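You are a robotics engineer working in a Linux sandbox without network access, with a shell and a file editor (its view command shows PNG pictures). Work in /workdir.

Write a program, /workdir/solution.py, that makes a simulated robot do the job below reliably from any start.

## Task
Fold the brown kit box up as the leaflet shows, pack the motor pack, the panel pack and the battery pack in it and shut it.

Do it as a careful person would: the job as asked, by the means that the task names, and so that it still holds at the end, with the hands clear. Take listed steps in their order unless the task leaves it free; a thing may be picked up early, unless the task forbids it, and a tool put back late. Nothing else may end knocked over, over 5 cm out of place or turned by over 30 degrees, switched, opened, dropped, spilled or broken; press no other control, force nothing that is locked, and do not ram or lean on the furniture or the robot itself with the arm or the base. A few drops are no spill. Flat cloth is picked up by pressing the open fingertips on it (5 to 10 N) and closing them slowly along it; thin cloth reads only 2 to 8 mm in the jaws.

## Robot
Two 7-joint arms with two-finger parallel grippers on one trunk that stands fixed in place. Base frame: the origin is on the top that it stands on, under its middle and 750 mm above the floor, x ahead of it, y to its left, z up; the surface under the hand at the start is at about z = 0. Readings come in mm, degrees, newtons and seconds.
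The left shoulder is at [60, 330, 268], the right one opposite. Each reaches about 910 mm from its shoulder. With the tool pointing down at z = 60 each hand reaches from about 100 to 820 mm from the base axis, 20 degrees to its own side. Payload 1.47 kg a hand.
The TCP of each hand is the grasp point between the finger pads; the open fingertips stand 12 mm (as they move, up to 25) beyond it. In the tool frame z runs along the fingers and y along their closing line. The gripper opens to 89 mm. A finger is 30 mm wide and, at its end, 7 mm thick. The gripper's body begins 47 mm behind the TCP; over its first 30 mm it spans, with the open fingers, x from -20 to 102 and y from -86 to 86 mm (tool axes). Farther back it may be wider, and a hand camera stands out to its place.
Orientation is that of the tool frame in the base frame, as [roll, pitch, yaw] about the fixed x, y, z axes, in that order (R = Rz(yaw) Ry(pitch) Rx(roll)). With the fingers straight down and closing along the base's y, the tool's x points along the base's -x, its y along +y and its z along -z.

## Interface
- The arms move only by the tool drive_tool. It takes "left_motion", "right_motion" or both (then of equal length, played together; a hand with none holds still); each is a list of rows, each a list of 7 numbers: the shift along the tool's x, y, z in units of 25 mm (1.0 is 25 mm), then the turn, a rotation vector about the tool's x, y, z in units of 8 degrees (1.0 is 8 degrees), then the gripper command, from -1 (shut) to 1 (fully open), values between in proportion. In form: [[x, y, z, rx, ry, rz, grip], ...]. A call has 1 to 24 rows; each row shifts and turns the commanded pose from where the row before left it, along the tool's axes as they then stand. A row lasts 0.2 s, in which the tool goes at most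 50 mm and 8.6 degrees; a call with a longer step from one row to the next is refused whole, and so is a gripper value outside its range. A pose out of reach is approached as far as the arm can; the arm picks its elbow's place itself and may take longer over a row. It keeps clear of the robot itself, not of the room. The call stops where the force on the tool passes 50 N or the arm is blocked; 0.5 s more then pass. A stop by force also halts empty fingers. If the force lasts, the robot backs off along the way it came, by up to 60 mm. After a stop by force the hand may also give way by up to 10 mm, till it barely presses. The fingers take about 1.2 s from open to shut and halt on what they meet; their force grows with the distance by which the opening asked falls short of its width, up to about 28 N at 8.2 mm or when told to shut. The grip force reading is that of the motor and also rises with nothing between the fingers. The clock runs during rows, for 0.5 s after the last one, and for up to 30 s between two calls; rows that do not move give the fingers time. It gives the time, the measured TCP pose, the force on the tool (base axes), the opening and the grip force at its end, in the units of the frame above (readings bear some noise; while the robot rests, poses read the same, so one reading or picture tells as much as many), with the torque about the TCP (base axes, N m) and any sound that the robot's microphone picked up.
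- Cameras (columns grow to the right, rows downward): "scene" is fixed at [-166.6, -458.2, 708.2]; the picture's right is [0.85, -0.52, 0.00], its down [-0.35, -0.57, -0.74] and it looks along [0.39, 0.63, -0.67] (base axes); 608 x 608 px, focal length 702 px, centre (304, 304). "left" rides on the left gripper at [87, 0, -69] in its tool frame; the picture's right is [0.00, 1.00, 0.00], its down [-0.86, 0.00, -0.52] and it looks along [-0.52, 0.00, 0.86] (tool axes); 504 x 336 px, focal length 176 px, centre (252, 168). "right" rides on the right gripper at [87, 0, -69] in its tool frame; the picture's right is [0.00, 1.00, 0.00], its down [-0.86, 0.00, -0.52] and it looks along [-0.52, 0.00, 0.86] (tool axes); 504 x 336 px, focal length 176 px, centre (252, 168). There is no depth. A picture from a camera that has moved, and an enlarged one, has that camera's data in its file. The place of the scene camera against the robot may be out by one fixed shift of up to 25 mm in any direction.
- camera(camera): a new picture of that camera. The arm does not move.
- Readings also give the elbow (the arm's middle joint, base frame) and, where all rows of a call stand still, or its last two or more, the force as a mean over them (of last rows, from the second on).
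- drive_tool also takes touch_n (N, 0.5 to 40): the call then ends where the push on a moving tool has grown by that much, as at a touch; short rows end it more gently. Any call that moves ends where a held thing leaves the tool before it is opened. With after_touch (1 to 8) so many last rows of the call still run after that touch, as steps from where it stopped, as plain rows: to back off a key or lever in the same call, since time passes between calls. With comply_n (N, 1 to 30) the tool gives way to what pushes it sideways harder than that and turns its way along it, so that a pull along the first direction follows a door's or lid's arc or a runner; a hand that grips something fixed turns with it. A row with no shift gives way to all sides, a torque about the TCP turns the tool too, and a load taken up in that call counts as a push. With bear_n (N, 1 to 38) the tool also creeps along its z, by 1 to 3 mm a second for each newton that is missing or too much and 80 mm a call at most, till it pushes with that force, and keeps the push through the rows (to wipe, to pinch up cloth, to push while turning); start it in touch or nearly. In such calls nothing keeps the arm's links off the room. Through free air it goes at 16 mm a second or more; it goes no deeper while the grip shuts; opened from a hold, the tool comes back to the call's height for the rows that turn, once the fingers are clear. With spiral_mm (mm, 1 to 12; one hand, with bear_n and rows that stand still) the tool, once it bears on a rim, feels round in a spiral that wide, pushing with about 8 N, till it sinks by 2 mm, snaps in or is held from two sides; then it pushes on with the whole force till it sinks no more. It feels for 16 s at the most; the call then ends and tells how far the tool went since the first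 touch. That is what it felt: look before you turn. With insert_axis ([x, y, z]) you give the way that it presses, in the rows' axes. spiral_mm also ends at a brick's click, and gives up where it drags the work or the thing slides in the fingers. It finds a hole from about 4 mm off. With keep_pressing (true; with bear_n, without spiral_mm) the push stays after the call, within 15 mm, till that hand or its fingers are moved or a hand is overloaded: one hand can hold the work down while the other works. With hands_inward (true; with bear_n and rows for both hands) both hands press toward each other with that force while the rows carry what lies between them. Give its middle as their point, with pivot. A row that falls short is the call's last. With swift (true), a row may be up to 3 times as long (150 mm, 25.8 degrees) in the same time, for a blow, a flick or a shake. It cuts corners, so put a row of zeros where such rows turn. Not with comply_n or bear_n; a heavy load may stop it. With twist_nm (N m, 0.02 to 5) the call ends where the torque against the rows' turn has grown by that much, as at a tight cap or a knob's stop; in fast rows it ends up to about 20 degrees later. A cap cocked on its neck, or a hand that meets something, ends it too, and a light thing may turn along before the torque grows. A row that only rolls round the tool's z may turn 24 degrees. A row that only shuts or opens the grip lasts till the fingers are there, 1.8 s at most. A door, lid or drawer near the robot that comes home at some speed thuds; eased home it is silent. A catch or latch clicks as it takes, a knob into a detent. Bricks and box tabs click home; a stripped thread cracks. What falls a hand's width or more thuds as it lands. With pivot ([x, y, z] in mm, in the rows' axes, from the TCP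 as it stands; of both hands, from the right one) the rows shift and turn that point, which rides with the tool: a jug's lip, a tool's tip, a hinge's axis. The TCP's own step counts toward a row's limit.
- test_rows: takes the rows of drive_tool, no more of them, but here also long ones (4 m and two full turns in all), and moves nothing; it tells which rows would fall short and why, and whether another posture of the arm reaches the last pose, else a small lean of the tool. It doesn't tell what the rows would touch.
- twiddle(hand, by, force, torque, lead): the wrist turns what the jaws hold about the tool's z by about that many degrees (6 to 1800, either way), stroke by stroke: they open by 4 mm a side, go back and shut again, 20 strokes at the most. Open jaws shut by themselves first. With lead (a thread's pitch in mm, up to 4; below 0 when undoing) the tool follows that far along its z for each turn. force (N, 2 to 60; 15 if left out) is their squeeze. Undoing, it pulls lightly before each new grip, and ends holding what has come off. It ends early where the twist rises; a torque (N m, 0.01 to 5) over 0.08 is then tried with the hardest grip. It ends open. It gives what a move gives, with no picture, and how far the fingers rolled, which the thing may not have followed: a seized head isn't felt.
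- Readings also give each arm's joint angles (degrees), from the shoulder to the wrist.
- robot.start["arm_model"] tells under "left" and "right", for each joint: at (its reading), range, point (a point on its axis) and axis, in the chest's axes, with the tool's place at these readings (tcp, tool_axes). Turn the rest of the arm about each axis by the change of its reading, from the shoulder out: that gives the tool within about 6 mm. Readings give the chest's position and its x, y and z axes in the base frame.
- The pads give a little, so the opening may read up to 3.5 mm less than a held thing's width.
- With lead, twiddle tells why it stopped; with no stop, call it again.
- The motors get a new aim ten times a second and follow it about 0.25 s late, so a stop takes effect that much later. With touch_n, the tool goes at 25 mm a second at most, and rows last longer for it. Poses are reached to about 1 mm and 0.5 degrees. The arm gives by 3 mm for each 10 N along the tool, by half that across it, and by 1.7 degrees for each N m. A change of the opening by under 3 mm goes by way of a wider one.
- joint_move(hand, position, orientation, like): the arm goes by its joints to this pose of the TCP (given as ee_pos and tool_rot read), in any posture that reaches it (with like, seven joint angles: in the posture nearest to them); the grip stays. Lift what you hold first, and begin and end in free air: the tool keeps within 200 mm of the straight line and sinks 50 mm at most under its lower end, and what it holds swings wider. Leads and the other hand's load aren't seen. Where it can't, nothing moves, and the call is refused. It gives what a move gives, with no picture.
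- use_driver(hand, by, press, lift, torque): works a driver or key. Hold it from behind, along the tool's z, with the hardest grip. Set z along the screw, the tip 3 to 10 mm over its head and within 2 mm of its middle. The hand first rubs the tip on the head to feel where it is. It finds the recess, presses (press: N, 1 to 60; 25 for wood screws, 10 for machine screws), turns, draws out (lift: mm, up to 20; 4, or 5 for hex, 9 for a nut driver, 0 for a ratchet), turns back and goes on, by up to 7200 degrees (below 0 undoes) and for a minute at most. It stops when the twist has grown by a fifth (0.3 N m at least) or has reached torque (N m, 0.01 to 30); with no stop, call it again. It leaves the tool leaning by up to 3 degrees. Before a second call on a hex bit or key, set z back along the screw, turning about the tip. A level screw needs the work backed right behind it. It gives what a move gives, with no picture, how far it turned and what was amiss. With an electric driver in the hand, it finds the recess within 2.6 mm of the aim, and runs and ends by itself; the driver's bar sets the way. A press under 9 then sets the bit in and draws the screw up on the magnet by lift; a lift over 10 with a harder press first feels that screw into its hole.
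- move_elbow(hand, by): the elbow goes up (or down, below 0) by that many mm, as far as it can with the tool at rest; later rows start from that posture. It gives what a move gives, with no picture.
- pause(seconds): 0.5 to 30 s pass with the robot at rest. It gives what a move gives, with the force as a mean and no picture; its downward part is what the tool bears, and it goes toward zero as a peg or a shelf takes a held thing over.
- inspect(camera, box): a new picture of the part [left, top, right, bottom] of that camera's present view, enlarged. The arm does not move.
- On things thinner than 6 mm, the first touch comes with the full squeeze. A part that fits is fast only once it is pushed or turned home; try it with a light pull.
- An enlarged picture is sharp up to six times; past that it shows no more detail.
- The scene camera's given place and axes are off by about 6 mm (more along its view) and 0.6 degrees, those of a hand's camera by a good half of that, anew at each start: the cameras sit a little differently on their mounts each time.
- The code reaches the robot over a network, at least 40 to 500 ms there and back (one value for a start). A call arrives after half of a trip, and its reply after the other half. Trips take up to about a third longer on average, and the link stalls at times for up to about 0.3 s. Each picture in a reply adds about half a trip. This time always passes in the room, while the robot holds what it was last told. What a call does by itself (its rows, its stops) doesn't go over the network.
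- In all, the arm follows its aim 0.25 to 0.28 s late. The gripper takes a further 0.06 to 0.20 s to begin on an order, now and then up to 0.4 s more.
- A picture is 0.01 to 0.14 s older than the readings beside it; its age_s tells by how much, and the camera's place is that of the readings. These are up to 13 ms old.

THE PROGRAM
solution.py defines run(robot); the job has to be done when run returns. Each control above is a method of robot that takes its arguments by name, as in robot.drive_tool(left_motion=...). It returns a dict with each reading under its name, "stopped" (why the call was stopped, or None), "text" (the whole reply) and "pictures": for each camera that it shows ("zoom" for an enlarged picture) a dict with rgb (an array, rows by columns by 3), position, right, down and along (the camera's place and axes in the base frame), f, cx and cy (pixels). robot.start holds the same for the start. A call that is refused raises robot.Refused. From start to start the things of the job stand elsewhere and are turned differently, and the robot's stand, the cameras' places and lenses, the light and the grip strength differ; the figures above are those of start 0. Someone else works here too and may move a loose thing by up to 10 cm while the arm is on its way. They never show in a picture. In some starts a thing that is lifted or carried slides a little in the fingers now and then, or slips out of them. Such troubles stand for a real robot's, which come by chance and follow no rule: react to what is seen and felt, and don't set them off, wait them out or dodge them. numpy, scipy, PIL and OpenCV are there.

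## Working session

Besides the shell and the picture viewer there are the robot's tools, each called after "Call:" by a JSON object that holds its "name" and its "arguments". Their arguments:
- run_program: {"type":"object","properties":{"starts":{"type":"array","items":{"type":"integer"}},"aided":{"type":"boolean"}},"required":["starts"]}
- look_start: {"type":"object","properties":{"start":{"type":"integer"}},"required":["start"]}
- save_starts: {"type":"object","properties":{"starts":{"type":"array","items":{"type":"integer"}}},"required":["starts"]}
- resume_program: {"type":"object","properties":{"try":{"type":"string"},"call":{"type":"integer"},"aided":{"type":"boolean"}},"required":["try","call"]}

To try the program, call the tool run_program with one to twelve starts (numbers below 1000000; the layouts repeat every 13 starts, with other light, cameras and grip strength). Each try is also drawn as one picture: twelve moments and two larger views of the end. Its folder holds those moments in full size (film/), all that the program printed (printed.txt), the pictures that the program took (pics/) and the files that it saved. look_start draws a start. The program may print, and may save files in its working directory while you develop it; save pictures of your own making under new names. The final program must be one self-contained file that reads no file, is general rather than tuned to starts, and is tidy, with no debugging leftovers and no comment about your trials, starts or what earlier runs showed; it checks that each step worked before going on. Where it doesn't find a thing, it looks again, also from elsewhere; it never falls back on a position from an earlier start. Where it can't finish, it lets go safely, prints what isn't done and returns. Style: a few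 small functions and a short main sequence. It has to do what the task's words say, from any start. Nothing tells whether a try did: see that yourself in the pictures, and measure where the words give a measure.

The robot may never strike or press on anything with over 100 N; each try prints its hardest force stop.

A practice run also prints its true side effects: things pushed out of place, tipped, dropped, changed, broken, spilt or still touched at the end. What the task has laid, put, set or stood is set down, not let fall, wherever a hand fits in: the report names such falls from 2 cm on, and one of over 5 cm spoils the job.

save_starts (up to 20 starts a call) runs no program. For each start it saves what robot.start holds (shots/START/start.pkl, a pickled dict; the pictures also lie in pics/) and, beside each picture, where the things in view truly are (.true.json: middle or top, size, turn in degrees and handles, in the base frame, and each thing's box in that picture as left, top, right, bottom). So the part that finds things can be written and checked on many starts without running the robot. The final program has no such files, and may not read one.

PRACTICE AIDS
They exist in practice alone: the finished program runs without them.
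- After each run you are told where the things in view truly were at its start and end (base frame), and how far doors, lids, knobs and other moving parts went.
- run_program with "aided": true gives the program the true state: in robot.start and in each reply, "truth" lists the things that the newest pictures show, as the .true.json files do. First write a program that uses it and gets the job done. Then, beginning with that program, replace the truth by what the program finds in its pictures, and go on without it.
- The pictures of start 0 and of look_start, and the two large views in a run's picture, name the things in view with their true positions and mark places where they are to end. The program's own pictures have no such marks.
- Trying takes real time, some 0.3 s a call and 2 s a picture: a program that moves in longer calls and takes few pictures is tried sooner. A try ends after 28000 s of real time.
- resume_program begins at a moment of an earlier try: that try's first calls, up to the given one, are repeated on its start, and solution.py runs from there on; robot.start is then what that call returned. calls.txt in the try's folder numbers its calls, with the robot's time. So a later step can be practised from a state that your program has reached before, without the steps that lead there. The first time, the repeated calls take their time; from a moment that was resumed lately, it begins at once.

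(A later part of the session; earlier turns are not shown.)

View /tmp/all.png

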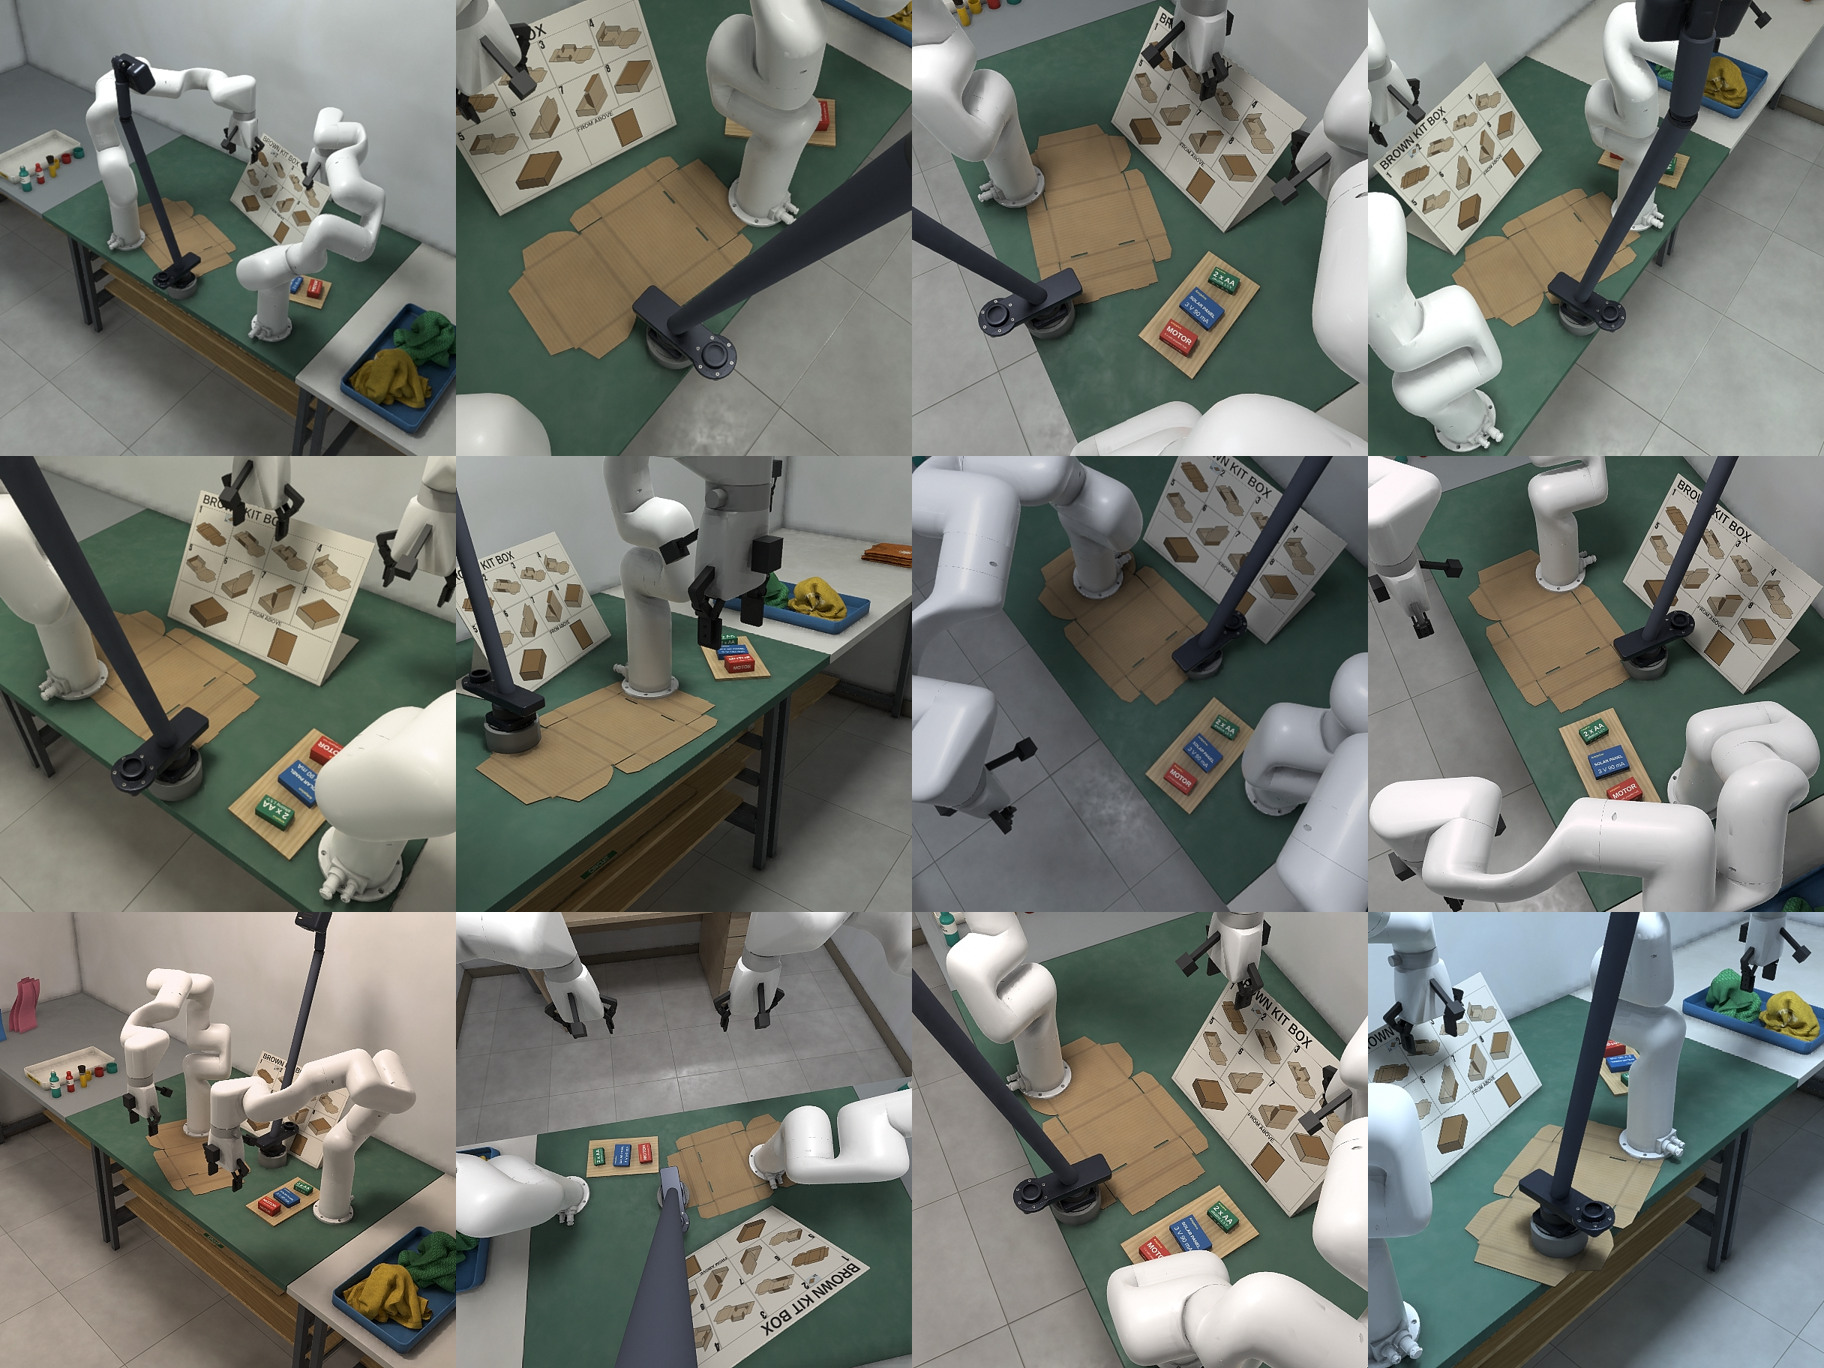

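```bash
cd /workdir; pip list 2>/dev/null | head -50; which gcc g++ cc; cat > solution.py <<'EOF'
import numpy as np
from PIL import Image
def run(robot):
    for t in robot.start['truth']: print(t)
    for y in (0,100,200):
        for x in (0,100,200):
            r=robot.inspect(camera='scene', box=[x,y,x+120,y+120])
    r=robot.inspect(camera='scene', box=[50,190,430,570])
    for t in r.get('truth',[]): print(t)
EOF
python3 -c "
import pickle
for i in range(13):
    s=pickle.load(open(f'shots/{i}/start.pkl','rb'))
    print(i,s['left_ee_pos'],s['left_tool_rot'],s['left_joint angles'],s['right_ee_pos'],s['right_tool_rot'],s['right_joint angles'],s['chest position'])
    print({k:(v['rgb'].shape,v['f']) for k,v in s['pictures'].items()})
"
```

```text
0 [605.1, 202.6, 238.2] [-180.0, 0.0, -179.9] [-26.6, 23.6, 48.4, 93.1, -18.3, 71.7, -154.7] [432.7, -164.4, 266.5] [-180.0, 0.0, -180.0] [82.9, -22.6, -51.4, 123.8, -18.4, 71.7, -140.3] [-0.2, 0.1, 268.2]
{'scene': ((608, 608, 3), 702.1), 'right': ((336, 504, 3), 175.7), 'left': ((336, 504, 3), 175.7)}
1 [387.2, 58.0, 321.9] [-179.9, 0.1, -180.0] [35.7, -10.6, 3.6, 112.9, 0.7, 77.6, -140.9] [371.5, -275.7, 328.4] [-180.0, 0.0, 180.0] [71.0, -47.2, -39.9, 127.7, -28.1, 91.7, -139.6] [0.1, -0.1, 268.0]
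{'scene': ((608, 608, 3), 835.2), 'right': ((336, 504, 3), 175.7), 'left': ((336, 504, 3), 175.7)}
2 [388.7, -45.4, 313.5] [-180.0, 0.0, -180.0] [45.5, 3.8, 3.4, 98.4, -0.2, 77.8, -131.1] [68.2, -730.4, 254.6] [-180.0, 0.0, 180.0] [-85.8, -14.2, -2.8, 127.3, -0.7, 66.9, 91.8] [-0.0, 0.2, 267.9]
{'scene': ((608, 608, 3), 675.8), 'right': ((336, 504, 3), 175.7), 'left': ((336, 504, 3), 175.7)}
3 [423.7, 186.3, 283.3] [180.0, 0.0, -179.9] [38.7, -17.5, -15.1, 125.0, -4.7, 72.0, -154.2] [440.6, -142.1, 290.4] [-180.0, 0.0, 180.0] [83.4, -17.5, -50.4, 117.5, -13.9, 74.3, -141.9] [-0.0, 0.1, 267.7]
{'scene': ((608, 608, 3), 594.6), 'right': ((336, 504, 3), 175.7), 'left': ((336, 504, 3), 175.7)}
4 [490.4, -14.8, 330.5] [-180.0, 0.0, -180.0] [25.3, 15.5, 16.4, 81.2, -4.4, 83.9, -138.4] [68.6, -730.5, 314.2] [180.0, 0.0, 180.0] [-86.8, -15.3, -1.7, 118.6, -0.5, 76.7, 91.6] [-0.1, 0.0, 267.9]
{'scene': ((608, 608, 3), 655.6), 'right': ((336, 504, 3), 175.7), 'left': ((336, 504, 3), 175.7)}
5 [379.0, 98.3, 295.8] [180.0, 0.0, 180.0] [44.5, -16.5, -7.4, 122.6, -2.2, 73.8, -142.0] [416.4, -202.0, 259.4] [-180.0, 0.0, 180.0] [79.9, -31.7, -50.2, 129.5, -24.9, 73.7, -138.3] [-0.0, 0.1, 268.1]
{'scene': ((608, 608, 3), 649.8), 'right': ((336, 504, 3), 175.7), 'left': ((336, 504, 3), 175.7)}
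6 [68.7, 730.5, 330.2] [180.0, 0.0, -180.0] [-86.6, -15.3, -1.9, 115.9, -0.5, 79.3, 91.7] [462.5, 16.7, 338.8] [180.0, 0.0, -180.0] [31.1, 11.0, 11.1, 85.5, -2.1, 83.8, -137.8] [-0.0, 0.1, 268.1]
{'scene': ((608, 608, 3), 820.3), 'right': ((336, 504, 3), 175.7), 'left': ((336, 504, 3), 175.7)}
7 [453.6, 454.0, 331.6] [-180.0, 0.0, 180.0] [-40.7, -13.8, 20.3, 113.4, 4.8, 79.6, 158.2] [511.9, 22.7, 258.0] [180.0, 0.0, 180.0] [22.8, 20.2, 18.6, 86.9, -6.6, 73.9, -137.8] [-0.1, 0.0, 268.1]
{'scene': ((608, 608, 3), 643.2), 'right': ((336, 504, 3), 175.7), 'left': ((336, 504, 3), 175.7)}
8 [552.9, 319.7, 236.6] [180.0, 0.1, -179.9] [107.5, -46.0, -83.8, 107.3, -46.2, 82.3, -145.6] [433.7, -161.8, 258.3] [180.0, 0.0, -180.0] [83.1, -21.6, -52.0, 124.5, -18.0, 70.1, -140.5] [-0.1, 0.1, 268.0]
{'scene': ((608, 608, 3), 835.2), 'right': ((336, 504, 3), 175.7), 'left': ((336, 504, 3), 175.7)}
9 [440.2, 237.7, 270.1] [180.0, 0.0, -180.0] [76.4, -29.8, -52.3, 125.9, -24.1, 74.8, -145.3] [444.5, -129.1, 269.3] [-180.0, 0.0, -180.0] [47.1, -8.6, -18.3, 119.0, -2.9, 69.2, -150.0] [-0.0, -0.2, 268.0]
{'scene': ((608, 608, 3), 835.2), 'right': ((336, 504, 3), 175.7), 'left': ((336, 504, 3), 175.7)}
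10 [440.5, 141.8, 284.4] [180.0, 0.0, 180.0] [40.2, -10.6, -12.8, 118.8, -2.5, 71.6, -151.6] [384.0, -258.2, 295.1] [-180.0, 0.0, 180.0] [72.8, -44.4, -43.4, 131.1, -28.9, 85.0, -138.5] [-0.1, 0.0, 268.0]
{'scene': ((608, 608, 3), 299.7), 'right': ((336, 504, 3), 175.7), 'left': ((336, 504, 3), 175.7)}
11 [375.8, 110.4, 341.9] [-180.0, 0.0, 180.0] [60.5, -19.7, -21.2, 116.6, -7.1, 82.0, -138.5] [405.9, -222.0, 294.0] [180.0, 0.1, 180.0] [78.1, -36.8, -46.7, 126.9, -26.2, 81.2, -138.0] [-0.1, -0.1, 268.1]
{'scene': ((608, 608, 3), 835.2), 'right': ((336, 504, 3), 175.7), 'left': ((336, 504, 3), 175.7)}
12 [388.5, -49.4, 245.0] [-180.0, 0.0, 180.0] [44.6, 5.5, 4.7, 107.5, -0.5, 67.0, -130.5] [68.5, -730.5, 246.7] [-180.0, 0.0, -180.0] [-88.2, -13.9, -0.5, 128.4, -0.1, 65.5, 91.3] [-0.0, -0.1, 268.1]
{'scene': ((608, 608, 3), 835.2), 'right': ((336, 504, 3), 175.7), 'left': ((336, 504, 3), 175.7)}which: no gcc in (/usr/local/sbin:/usr/local/bin:/usr/sbin:/usr/bin:/sbin:/bin)
which: no g++ in (/usr/local/sbin:/usr/local/bin:/usr/sbin:/usr/bin:/sbin:/bin)
which: no cc in (/usr/local/sbin:/usr/local/bin:/usr/sbin:/usr/bin:/sbin:/bin)
```

Call:
{"name": "run_program", "arguments": {"starts": [2], "aided": true}}

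```text
start 2: the program ran to its end; ended at 1 s after 10 calls; force stops 0; side effects: none; picture: runs/003_start2/film.png
truly, at the start (base frame, mm): brown kit box middle [164.0, -141.0, 2.0], turned -12.0 degrees; motor pack middle [84.0, -575.0, 22.0], turned -52.0 degrees; brown kit box inside top [164.0, -139.0, 3.0], turned -12.0 degrees; panel pack middle [149.0, -532.0, 17.0], turned -61.0 degrees; battery pack middle [215.0, -490.0, 18.0], turned -49.0 degrees; box leaflet middle [462.0, -191.0, 133.0], turned -106.0 degrees; brown kit box right back ear middle [301.0, -71.0, 2.0], turned to 0.0 degrees (shut 90.0, open 0.0); brown kit box right lid wing middle [309.0, 23.0, 2.0], turned to 0.0 degrees (shut 90.0, open 0.0); pack board middle [149.0, -532.0, 4.0], turned -57.0 degrees; brown kit box right side middle [282.0, -165.0, 2.0], turned to 0.0 degrees (shut 90.0, open 0.0); yellow t-shirt middle [101.0, -1023.0, 36.0]; brown kit box back wall middle [183.0, -47.0, 2.0], turned to -0.0 degrees (shut 90.0, open 0.0); brown kit box lid middle [201.0, 42.0, 2.0], turned to 0.0 degrees (shut 90.0, open 0.0); brown kit box lid flap middle [218.0, 126.0, 2.0], turned to 0.0 degrees (shut 90.0, open 0.0); brown kit box right front ear middle [262.0, -260.0, 2.0], turned to -0.0 degrees (shut 90.0, open 0.0); blue tray middle [195.0, -1035.0, 20.0], turned -90.0 degrees
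truly, at the end (base frame, mm): brown kit box middle [164.0, -141.0, 2.0], turned -12.0 degrees; motor pack middle [84.0, -575.0, 22.0], turned -52.0 degrees; brown kit box inside top [164.0, -139.0, 3.0], turned -12.0 degrees; panel pack middle [149.0, -532.0, 17.0], turned -61.0 degrees; battery pack middle [215.0, -490.0, 18.0], turned -49.0 degrees; box leaflet middle [462.0, -191.0, 133.0], turned -106.0 degrees; brown kit box right back ear middle [301.0, -71.0, 2.0], turned to 0.0 degrees (shut 90.0, open 0.0); brown kit box right lid wing middle [309.0, 23.0, 2.0], turned to 0.0 degrees (shut 90.0, open 0.0); pack board middle [149.0, -532.0, 4.0], turned -57.0 degrees; brown kit box right side middle [282.0, -165.0, 2.0], turned to 0.0 degrees (shut 90.0, open 0.0); yellow t-shirt middle [101.0, -1023.0, 36.0]; brown kit box back wall middle [183.0, -47.0, 2.0], turned to -0.0 degrees (shut 90.0, open 0.0); brown kit box lid middle [201.0, 42.0, 2.0], turned to 0.0 degrees (shut 90.0, open 0.0); brown kit box lid flap middle [218.0, 126.0, 2.0], turned to 0.0 degrees (shut 90.0, open 0.0); brown kit box right front ear middle [262.0, -260.0, 2.0], turned to -0.0 degrees (shut 90.0, open 0.0); blue tray middle [195.0, -1035.0, 20.0], turned -90.0 degrees
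truly, parts that move: brown kit box right back ear turns from 90 (shut) to 0 (open) degrees: 0 at the start, 0 to 0 on the way, 0 at the end; brown kit box right lid wing turns from 90 (shut) to 0 (open) degrees: 0 at the start, 0 to 0 on the way, 0 at the end; brown kit box right side turns from 90 (shut) to 0 (open) degrees: 0 at the start, 0 to 0 on the way, 0 at the end; brown kit box back wall turns from 90 (shut) to 0 (open) degrees: -0 at the start, -0 to -0 on the way, -0 at the end; brown kit box lid turns from 90 (shut) to 0 (open) degrees: 0 at the start, 0 to 0 on the way, 0 at the end; brown kit box lid flap turns from 90 (shut) to 0 (open) degrees: 0 at the start, 0 to 0 on the way, 0 at the end; brown kit box right front ear turns from 90 (shut) to 0 (open) degrees: -0 at the start, -0 to -0 on the way, -0 at the end
ack', 'centre': [84.0, -575.0, 22.0], 'size': [62.0, 40.0, 28.0], 'yaw': -52.0, 'tilt': 0, 'foot_top_z': [8.0, 36.0]}
{'name': 'brown kit box inside', 'top': [164.0, -139.0, 3.0], 'size': [166.0, 106.0], 'yaw': -12.0}
{'name': 'panel pack', 'centre': [149.0, -532.0, 17.0], 'size': [74.0, 52.0, 18.0], 'yaw': -61.0, 'tilt': 0, 'foot_top_z': [8.0, 26.0]}
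{'name': 'battery pack', 'centre': [215.0, -490.0, 18.0], 'size': [56.0, 33.0, 19.0], 'yaw': -49.0, 'tilt': 0, 'foot_top_z': [8.0, 27.0]}
{'name': 'box leaflet', 'centre': [462.0, -191.0, 133.0], 'size': [420.0, 193.0, 265.0], 'yaw': -106.0, 'tilt': 0, 'foot_top_z': [0.0, 265.0]}
{'name': 'brown kit box right back ear', 'centre': [301.0, -71.0, 2.0], 'handles': [[301.0, -50.0, 2.0]], 'moves': 'turns', 'axis': [0.98, -0.2, 0.0], 'pivot': [296.0, -98.0, 2.0], 'now': 0.0, 'shut_open': [90.0, 0.0]}
{'name': 'brown kit box right lid wing', 'centre': [309.0, 23.0, 2.0], 'handles': [[325.0, 31.0, 2.0]], 'moves': 'turns', 'axis': [-0.2, -0.98, 0.0], 'pivot': [291.0, 24.0, 2.0], 'now': 0.0, 'shut_open': [90.0, 0.0]}
{'name': 'pack board', 'centre': [149.0, -532.0, 4.0], 'size': [130.0, 240.0, 8.0], 'yaw': -57.0, 'tilt': 0, 'foot_top_z': [0.0, 8.0]}
{'name': 'brown kit box right side', 'centre': [282.0, -165.0, 2.0], 'moves': 'turns', 'axis': [-0.2, -0.98, 0.0], 'pivot': [258.0, -160.0, 2.0], 'now': 0.0, 'shut_open': [90.0, 0.0]}
{'name': 'yellow t-shirt', 'centre': [101.0, -1023.0, 36.0], 'corners': [[7.0, -968.0, 15.0], [94.0, -1136.0, 10.0], [196.0, -1053.0, 10.0], [113.0, -933.0, 11.0]], 'top_z': 116.0}
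{'name': 'brown kit box back wall', 'centre': [183.0, -47.0, 2.0], 'moves': 'turns', 'axis': [0.98, -0.2, 0.0], 'pivot': [178.0, -70.0, 2.0], 'now': -0.0, 'shut_open': [90.0, 0.0]}
{'name': 'brown kit box lid', 'centre': [201.0, 42.0, 2.0], 'moves': 'turns', 'axis': [0.98, -0.2, 0.0], 'pivot': [187.0, -23.0, 2.0], 'now': 0.0, 'shut_open': [90.0, 0.0]}
{'name': 'brown kit box lid flap', 'centre': [218.0, 126.0, 2.0], 'handles': [[220.0, 138.0, 2.0]], 'moves': 'turns', 'axis': [0.98, -0.2, 0.0], 'pivot': [214.0, 107.0, 2.0], 'now': 0.0, 'shut_open': [90.0, 0.0]}
{'name': 'brown kit box right front ear', 'centre': [262.0, -260.0, 2.0], 'handles': [[253.0, -282.0, 2.0]], 'moves': 'turns', 'axis': [-0.98, 0.2, 0.0], 'pivot': [269.0, -232.0, 2.0], 'now': -0.0, 'shut_open': [90.0, 0.0]}
{'name': 'blue tray', 'centre': [195.0, -1035.0, 20.0], 'size': [235.0, 415.0, 40.0], 'yaw': -90.0, 'tilt': 0, 'foot_top_z': [0.0, 40.0]}
```

```bash
cd /workdir; mkdir -p dev; cat > dev/u.py <<'EOF'
import json, numpy as np, cv2, glob
from PIL import Image
def load(p):
    p=p[:-4] if p.endswith('.png') else p
    d=json.load(open(p+'.json')); d['rgb']=np.array(Image.open(p+'.png').convert('RGB')); return d
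def proj(pic,P):
    d=np.asarray(P,float)-np.array(pic['position'])
    z=d@np.array(pic['along'])
    return np.stack([pic['cx']+pic['f']*(d@np.array(pic['right']))/z, pic['cy']+pic['f']*(d@np.array(pic['down']))/z],-1),z
def plane(pic,o,ex,ey,w,h,res):
    u,v=np.meshgrid(np.arange(int(w/res))*res,np.arange(int(h/res))*res)
    P=np.array(o)+u[...,None]*np.array(ex)+v[...,None]*np.array(ey)
    uv,z=proj(pic,P); uv=(uv-0.5).astype(np.float32)
    H,W=pic['rgb'].shape[:2]
    ok=(z>0)&(uv[...,0]>=0)&(uv[...,0]<=W-1)&(uv[...,1]>=0)&(uv[...,1]<=H-1)
    return cv2.remap(pic['rgb'],uv[...,0],uv[...,1],cv2.INTER_CUBIC),ok
EOF
cat > /tmp/a.py <<'EOF'
import sys; sys.path.insert(0,'/workdir/dev')
from u import *
a=np.radians(-106); ex=np.array([np.cos(a),np.sin(a),0]); fw=np.array([-ex[1],ex[0],0])
c=np.array([462,-191,133.]); up=fw*193+np.array([0,0,265]); L=np.linalg.norm(up); up/=L
o=c-ex*220+up*(L/2+10)
out=None
for p in sorted(glob.glob('/workdir/runs/003_start2/pics/*zoom.png'))[:9]:
    im,ok=plane(load(p),o,ex,-up,440,L+20,0.28)
    if out is None: out=np.zeros_like(im)
    out[ok]=im[ok]
Image.fromarray(out).save('/tmp/leaf.png')
EOF
python3 /tmp/a.py
```

```text
(no output)
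```

View /tmp/leaf.png

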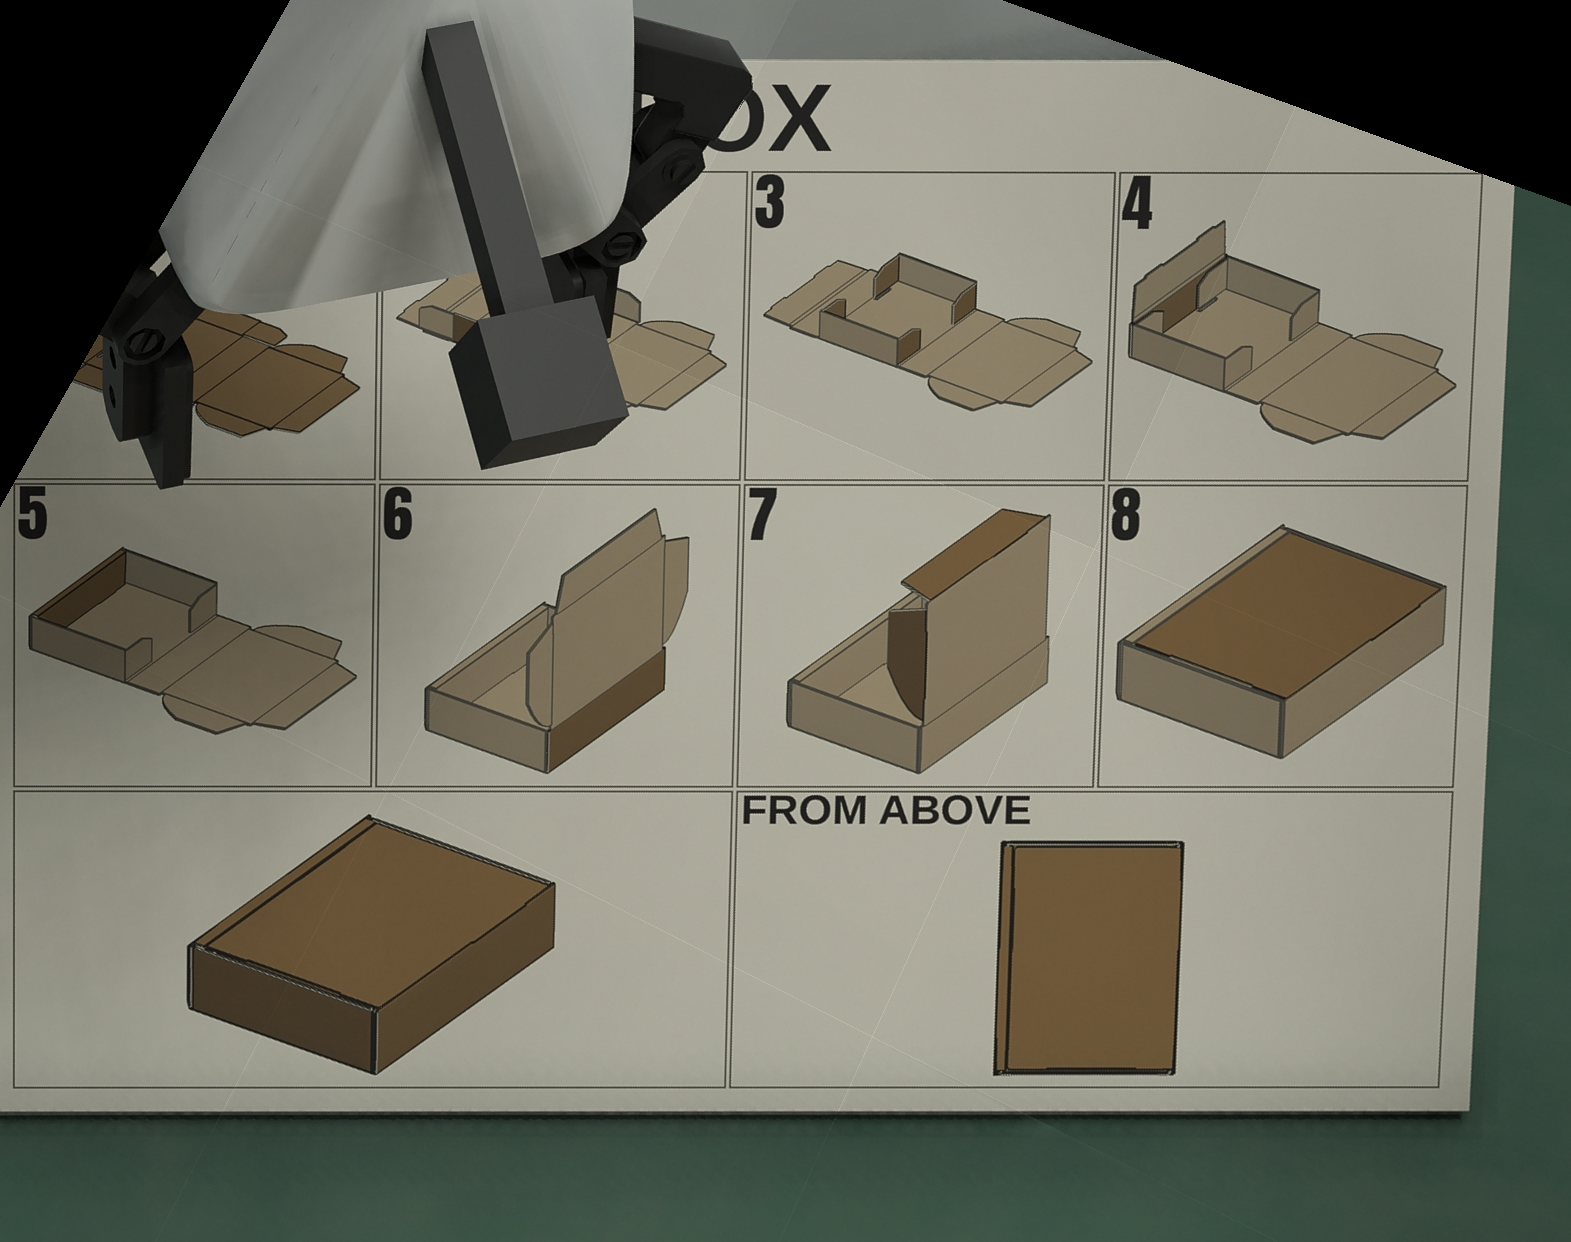

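View /workdir/runs/003_start2/pics/010_zoom.png

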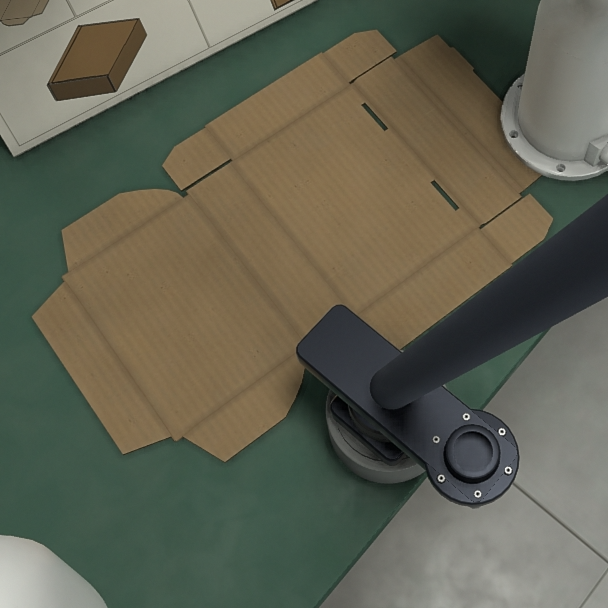

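```bash
cd /workdir; cat > /tmp/a.py <<'EOF'
import sys; sys.path.insert(0,'/workdir/dev')
from u import *
a=np.radians(-11.7); ex=np.array([np.cos(a),np.sin(a),0]); ey=np.array([-ex[1],ex[0],0])
c=np.array([164,-141,3.])
res=0.4
o=c-ex*180+ey*330
im,ok=plane(load('/workdir/runs/003_start2/pics/010_zoom.png'),o,ex,-ey,360,540,res)
im=im.copy()
for x in range(-180,181,20):
    cv2.line(im,(int((x+180)/res),0),(int((x+180)/res),12),(255,255,0),1); cv2.putText(im,str(x),(int((x+180)/res)-12,25),0,0.4,(255,255,0))
for y in range(-200,331,20):
    cv2.line(im,(0,int((330-y)/res)),(12,int((330-y)/res)),(255,255,0),1); cv2.putText(im,str(y),(14,int((330-y)/res)+4),0,0.4,(255,255,0))
Image.fromarray(im).save('/tmp/o.png')
EOF
python3 /tmp/a.py; cat runs/003_start2/printed.txt | cut -c1-300 | head -30; python3 - <<'EOF'
import json,numpy as np,collections
D=collections.defaultdict(list)
for i in range(13):
    seen={}
    for c in ['scene','left','right']:
        for t in json.load(open(f'/workdir/shots/{i}/pics/000_{c}.true.json'))['things']:
            seen[t['name']]=t
    b=seen['brown kit box']; 
    ax=[t for t in seen.values() if 'axis' in t]
    a=np.radians(b['yaw']); R=np.array([[np.cos(a),np.sin(a),0],[-np.sin(a),np.cos(a),0],[0,0,1]])
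    for n,t in seen.items():
        if 'pivot' in t:
            D[n].append(np.r_[R@(np.array(t['centre'])-b['centre']),R@(np.array(t['pivot'])-b['centre']),R@np.array(t['axis']), R@(np.array(t.get('handles',[b['centre']])[0])-b['centre'])])
np.set_printoptions(precision=1,suppress=True,linewidth=200)
for n in sorted(D): print(n,len(D[n]),np.mean(D[n],0))
EOF
```

```text
{'name': 'brown kit box', 'centre': [164.0, -141.0, 2.0], 'size': [193.0, 143.0, 3.0], 'yaw': -12.0, 'tilt': 0, 'foot_top_z': [0.0, 3.0]}
{'name': 'motor pack', 'centre': [84.0, -575.0, 22.0], 'size': [62.0, 40.0, 28.0], 'yaw': -52.0, 'tilt': 0, 'foot_top_z': [8.0, 36.0]}
{'name': 'brown kit box inside', 'top': [164.0, -139.0, 3.0], 'size': [166.0, 106.0], 'yaw': -12.0}
{'name': 'panel pack', 'centre': [149.0, -532.0, 17.0], 'size': [74.0, 52.0, 18.0], 'yaw': -61.0, 'tilt': 0, 'foot_top_z': [8.0, 26.0]}
{'name': 'battery pack', 'centre': [215.0, -490.0, 18.0], 'size': [56.0, 33.0, 19.0], 'yaw': -49.0, 'tilt': 0, 'foot_top_z': [8.0, 27.0]}
{'name': 'box leaflet', 'centre': [462.0, -191.0, 133.0], 'size': [420.0, 193.0, 265.0], 'yaw': -106.0, 'tilt': 0, 'foot_top_z': [0.0, 265.0]}
{'name': 'brown kit box right back ear', 'centre': [301.0, -71.0, 2.0], 'handles': [[301.0, -50.0, 2.0]], 'moves': 'turns', 'axis': [0.98, -0.2, 0.0], 'pivot': [296.0, -98.0, 2.0], 'now': 0.0, 'shut_open': [90.0, 0.0]}
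{'name': 'brown kit box right lid wing', 'centre': [309.0, 23.0, 2.0], 'handles': [[325.0, 31.0, 2.0]], 'moves': 'turns', 'axis': [-0.2, -0.98, 0.0], 'pivot': [291.0, 24.0, 2.0], 'now': 0.0, 'shut_open': [90.0, 0.0]}
{'name': 'pack board', 'centre': [149.0, -532.0, 4.0], 'size': [130.0, 240.0, 8.0], 'yaw': -57.0, 'tilt': 0, 'foot_top_z': [0.0, 8.0]}
{'name': 'brown kit box right side', 'centre': [282.0, -165.0, 2.0], 'moves': 'turns', 'axis': [-0.2, -0.98, 0.0], 'pivot': [258.0, -160.0, 2.0], 'now': 0.0, 'shut_open': [90.0, 0.0]}
{'name': 'yellow t-shirt', 'centre': [101.0, -1023.0, 36.0], 'corners': [[7.0, -968.0, 15.0], [94.0, -1136.0, 10.0], [196.0, -1053.0, 10.0], [113.0, -933.0, 11.0]], 'top_z': 116.0}
{'name': 'brown kit box back wall', 'centre': [183.0, -47.0, 2.0], 'moves': 'turns', 'axis': [0.98, -0.2, 0.0], 'pivot': [178.0, -70.0, 2.0], 'now': -0.0, 'shut_open': [90.0, 0.0]}
{'name': 'brown kit box lid', 'centre': [201.0, 42.0, 2.0], 'moves': 'turns', 'axis': [0.98, -0.2, 0.0], 'pivot': [187.0, -23.0, 2.0], 'now': 0.0, 'shut_open': [90.0, 0.0]}
{'name': 'brown kit box lid flap', 'centre': [218.0, 126.0, 2.0], 'handles': [[220.0, 138.0, 2.0]], 'moves': 'turns', 'axis': [0.98, -0.2, 0.0], 'pivot': [214.0, 107.0, 2.0], 'now': 0.0, 'shut_open': [90.0, 0.0]}
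{'name': 'brown kit box right front ear', 'centre': [262.0, -260.0, 2.0], 'handles': [[253.0, -282.0, 2.0]], 'moves': 'turns', 'axis': [-0.98, 0.2, 0.0], 'pivot': [269.0, -232.0, 2.0], 'now': -0.0, 'shut_open': [90.0, 0.0]}
{'name': 'blue tray', 'centre': [195.0, -1035.0, 20.0], 'size': [235.0, 415.0, 40.0], 'yaw': -90.0, 'tilt': 0, 'foot_top_z': [0.0, 40.0]}
{'name': 'brown kit box', 'centre': [164.0, -141.0, 2.0], 'size': [193.0, 143.0, 3.0], 'yaw': -12.0, 'tilt': 0, 'foot_top_z': [0.0, 3.0]}
{'name': 'motor pack', 'centre': [84.0, -575.0, 22.0], 'size': [62.0, 40.0, 28.0], 'yaw': -52.0, 'tilt': 0, 'foot_top_z': [8.0, 36.0]}
{'name': 'brown kit box inside', 'top': [164.0, -139.0, 3.0], 'size': [166.0, 106.0], 'yaw': -12.0}
{'name': 'panel pack', 'centre': [149.0, -532.0, 17.0], 'size': [74.0, 52.0, 18.0], 'yaw': -61.0, 'tilt': 0, 'foot_top_z': [8.0, 26.0]}
{'name': 'battery pack', 'centre': [215.0, -490.0, 18.0], 'size': [56.0, 33.0, 19.0], 'yaw': -49.0, 'tilt': 0, 'foot_top_z': [8.0, 27.0]}
{'name': 'box leaflet', 'centre': [462.0, -191.0, 133.0], 'size': [420.0, 193.0, 265.0], 'yaw': -106.0, 'tilt': 0, 'foot_top_z': [0.0, 265.0]}
{'name': 'brown kit box right back ear', 'centre': [301.0, -71.0, 2.0], 'handles': [[301.0, -50.0, 2.0]], 'moves': 'turns', 'axis': [0.98, -0.2, 0.0], 'pivot': [296.0, -98.0, 2.0], 'now': 0.0, 'shut_open': [90.0, 0.0]}
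{'name': 'brown kit box right lid wing', 'centre': [309.0, 23.0, 2.0], 'handles': [[325.0, 31.0, 2.0]], 'moves': 'turns', 'axis': [-0.2, -0.98, 0.0], 'pivot': [291.0, 24.0, 2.0], 'now': 0.0, 'shut_open': [90.0, 0.0]}
{'name': 'pack board', 'centre': [149.0, -532.0, 4.0], 'size': [130.0, 240.0, 8.0], 'yaw': -57.0, 'tilt': 0, 'foot_top_z': [0.0, 8.0]}
{'name': 'brown kit box right side', 'centre': [282.0, -165.0, 2.0], 'moves': 'turns', 'axis': [-0.2, -0.98, 0.0], 'pivot': [258.0, -160.0, 2.0], 'now': 0.0, 'shut_open': [90.0, 0.0]}
{'name': 'yellow t-shirt', 'centre': [101.0, -1023.0, 36.0], 'corners': [[7.0, -968.0, 15.0], [94.0, -1136.0, 10.0], [196.0, -1053.0, 10.0], [113.0, -933.0, 11.0]], 'top_z': 116.0}
{'name': 'brown kit box back wall', 'centre': [183.0, -47.0, 2.0], 'moves': 'turns', 'axis': [0.98, -0.2, 0.0], 'pivot': [178.0, -70.0, 2.0], 'now': -0.0, 'shut_open': [90.0, 0.0]}
{'name': 'brown kit box lid', 'centre': [201.0, 42.0, 2.0], 'moves': 'turns', 'axis': [0.98, -0.2, 0.0], 'pivot': [187.0, -23.0, 2.0], 'now': 0.0, 'shut_open': [90.0, 0.0]}
{'name': 'brown kit box lid flap', 'centre': [218.0, 126.0, 2.0], 'handles': [[220.0, 138.0, 2.0]], 'moves': 'turns', 'axis': [0.98, -0.2, 0.0], 'pivot': [214.0, 107.0, 2.0], 'now': 0.0, 'shut_open': [90.0, 0.0]}
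brown kit box back wall 10 [-0.3 95.9  0.  -0.3 71.7  0.   1.   0.   0.   0.   0.   0. ]
brown kit box front wall 8 [  0.  -95.6   0.    0.1 -71.5   0.   -1.   -0.    0.    0.    0.    0. ]
brown kit box inner wall 6 [   0.  -149.8    0.    -0.1 -126.3    0.    -1.    -0.     0.    -0.1 -165.6    0. ]
brown kit box left back ear 4 [-120.9   94.9    0.  -121.7   67.9    0.     1.     0.     0.  -111.2  115.5    0. ]
brown kit box left front ear 4 [-120.4  -97.9    0.  -121.1  -68.4    0.    -1.    -0.     0.  -110.6 -120.6    0. ]
brown kit box left lid wing 4 [-111.   189.     0.   -92.6  186.2    0.    -0.     1.     0.  -124.8  200.5    0. ]
brown kit box left side 5 [-120.9   -0.1    0.   -96.4   -0.4    0.    -0.     1.     0.     0.     0.     0. ]
brown kit box lid 7 [  0.2 186.4   0.    0.  119.9   0.    1.    0.    0.    0.    0.    0. ]
brown kit box lid flap 4 [ -0.1 272.4   0.   -0.3 252.6   0.    1.    0.    0.   -0.  284.5   0. ]
brown kit box right back ear 8 [120.2  95.7   0.  120.9  68.7   0.    1.    0.    0.  115.9 116.2   0. ]
brown kit box right front ear 8 [ 120.6  -96.9    0.   121.3  -67.7    0.    -1.    -0.     0.   116.5 -119.9    0. ]
brown kit box right lid wing 8 [109.6 189.6   0.   91.6 186.7   0.    0.   -1.    0.  123.7 200.8   0. ]
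brown kit box right side 8 [120.5   0.5   0.   96.2   0.2   0.    0.   -1.    0.    0.    0.    0. ]
brown kit box wall top 8 [   0.1 -123.1    0.    -0.1 -119.3    0.    -1.    -0.     0.     0.     0.     0. ]
```

View /tmp/o.png

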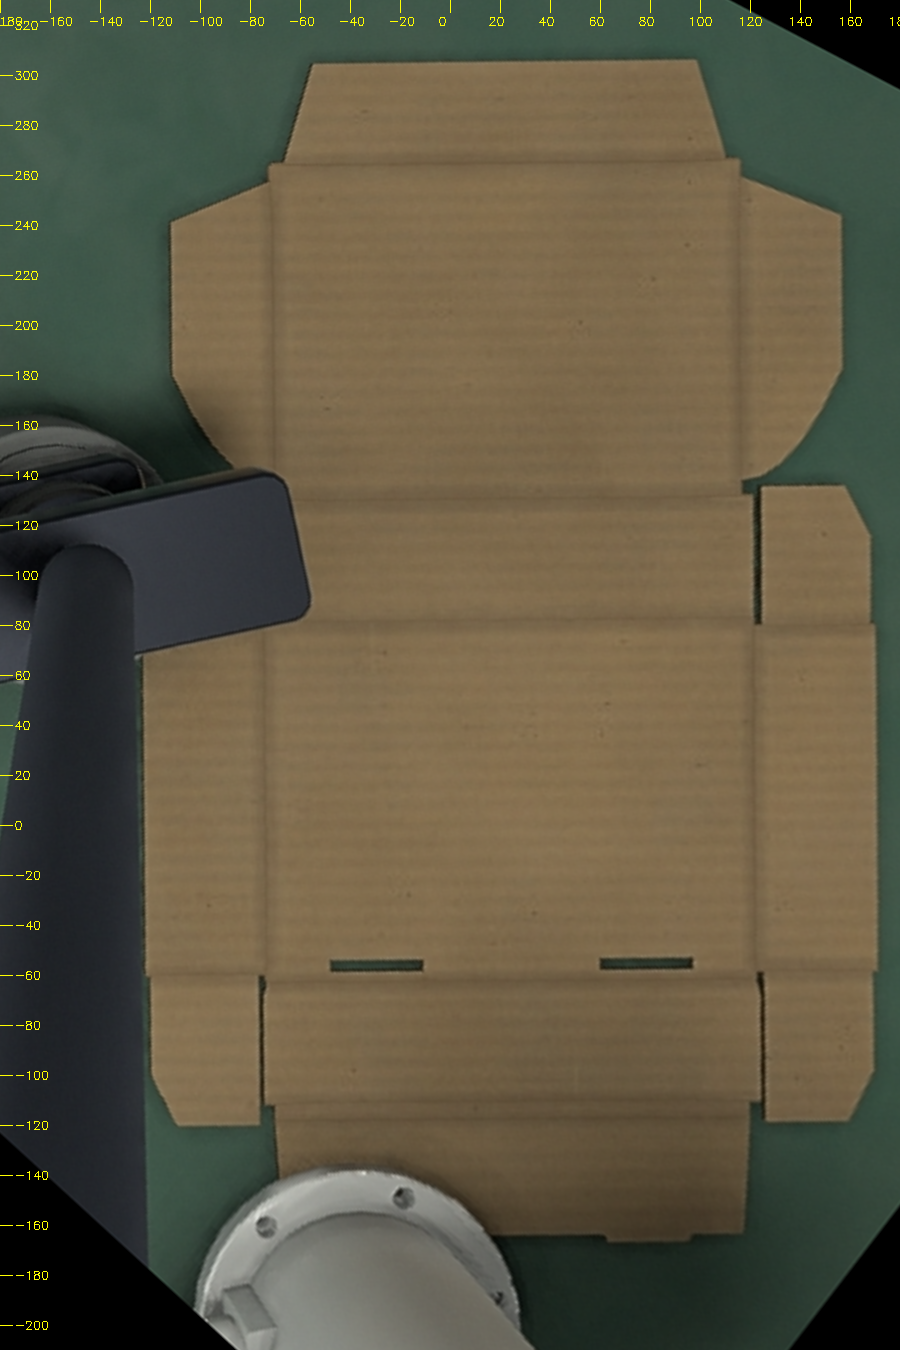

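```bash
cd /workdir; cat > dev/lib0.py <<'EOF'
import time
import numpy as np
from scipy.spatial.transform import Rotation as Rot, Slerp
np.set_printoptions(precision=1, suppress=True, linewidth=200)
A=np.array
def unit(v): v=A(v,float); return v/np.linalg.norm(v)
def frame(z,y=None,x=None):
    z=unit(z)
    if y is not None:
        y=unit(A(y,float)-z*(z@A(y,float))); x=np.cross(y,z)
    else:
        x=unit(A(x,float)-z*(z@A(x,float))); y=np.cross(z,x)
    return np.stack([x,y,z],1)
def rot(axis,deg): return Rot.from_rotvec(unit(axis)*np.radians(deg)).as_matrix()
class Bot:
    def __init__(s,robot):
        s.r=robot; s.last=robot.start; s.cmd={}; s.grip={}
        for h in ('left','right'):
            s.sync(h); s.grip[h]=float(np.clip(s.last[h+'_opening']/44.5-1,-1,1))
            if s.grip[h]>0.95: s.grip[h]=1.
            if s.grip[h]<-0.9: s.grip[h]=-1.
    def pose(s,h): return A(s.last[h+'_ee_pos'],float), Rot.from_euler('xyz',s.last[h+'_tool_rot'],degrees=True).as_matrix()
    def sync(s,h): s.cmd[h]=s.pose(h)
    def force(s,h): return A(s.last[h+'_contact_force'])
    def rows(s,h,path,start=None):
        p,R=start or s.cmd[h]; out=[]
        for q,Q,g in path:
            out.append([float(v) for v in np.r_[R.T@(q-p)/25, np.degrees(Rot.from_matrix(R.T@Q).as_rotvec())/8, g]]); p,R=q,Q
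        return out
    def line(s,h,p=None,R=None,g=None,n=None,mm=30,deg=8,start=None):
        p0,R0=start or s.cmd[h]
        p=p0 if p is None else A(p,float); R=R0 if R is None else R; g=s.grip[h] if g is None else g
        rv=Rot.from_matrix(R0.T@R).as_rotvec()
        n=n or max(1,int(np.ceil(max(np.linalg.norm(p-p0)/mm,np.degrees(np.linalg.norm(rv))/deg))))
        return [(p0+(p-p0)*t,R0@Rot.from_rotvec(rv*t).as_matrix(),g) for t in np.arange(1,n+1)/n]
    def play(s,left=None,right=None,**kw):
        paths={h:list(p) for h,p in (('left',left),('right',right)) if p}
        n=max(len(p) for p in paths.values())
        for p in paths.values(): p+= [p[-1]]*(n-len(p))
        for i in range(0,n,24):
            s.last=s.r.drive_tool(**{h+'_motion':s.rows(h,p[i:i+24]) for h,p in paths.items()},**kw)
            for h,p in paths.items():
                q,Q,g=p[i:i+24][-1]; s.cmd[h]=(q,Q); s.grip[h]=g
                if s.last['stopped'] or kw: s.sync(h)
            if s.last['stopped']:
                print('  stopped:',s.last['stopped']); break
        return s.last
    def go(s,h,p=None,R=None,g=None,n=None,mm=30,deg=8,**kw):
        return s.play(**{h:s.line(h,p,R,g,n,mm,deg)},**kw)
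    def jm(s,h,p,R,like=None):
        kw={} if like is None else {'like':[float(v) for v in like]}
        s.last=s.r.joint_move(hand=h,position=[float(v) for v in p],orientation=[float(v) for v in Rot.from_matrix(R).as_euler('xyz',degrees=True)],**kw)
        s.sync(h); return s.last
    def show(s,tag=''):
        L=s.last
        print(tag,'t',L['time'],' | '.join(f"{h[0]} p{A(L[h+'_ee_pos'])} err{s.pose(h)[0]-s.cmd[h][0]} F{A(L[h+'_contact_force'])} o{L[h+'_opening']}" for h in ('left','right')))
EOF
cat > dev/mk.sh <<'EOF'
#!/bin/bash
cd /workdir; cat "$@" > solution.py; python3 -m py_compile solution.py
EOF
chmod +x dev/mk.sh
cat > dev/e1.py <<'EOF'
def zoom_at(b,P,half):
    c=b.r.start['pictures']['scene']; d=A(P)-c['position']; z=d@c['along']
    u=c['cx']+c['f']*(d@c['right'])/z; v=c['cy']+c['f']*(d@c['down'])/z; w=half*c['f']/z
    return b.r.inspect(camera='scene',box=[int(max(0,u-w)),int(max(0,v-w)),int(min(608,u+w)),int(min(608,v+w))])
def run(robot):
    b=Bot(robot)
    c=robot.start['pictures']['scene']
    t=time.time()
    r=b.go('left',[330,-30,330]); print(r['text'],list(r),list(r['pictures']),time.time()-t)
    al=A(c['along']); print(al, c['right'], c['down'])
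    P=A([230,-60,330.])
    for nm,R in (('face',frame(c['down'],x=al)),('side',frame(c['down'],y=al))):
        try:
            r=b.jm('left',P,R); print(r['text'])
        except robot.Refused as e:
            print('refused',e); continue
        for g in (1,0,-1):
            b.go('left',g=g,n=1); b.show(nm)
            zoom_at(b,P-R[:,2]*20,80)
        zoom_at(b,P-R[:,2]*90,150)
    print(robot.test_rows(left_motion=[[0,0,-30,0,0,0,1]])['text'])
    print(time.time()-t)
EOF
dev/mk.sh dev/lib0.py dev/e1.py
```

```text
(no output)
```

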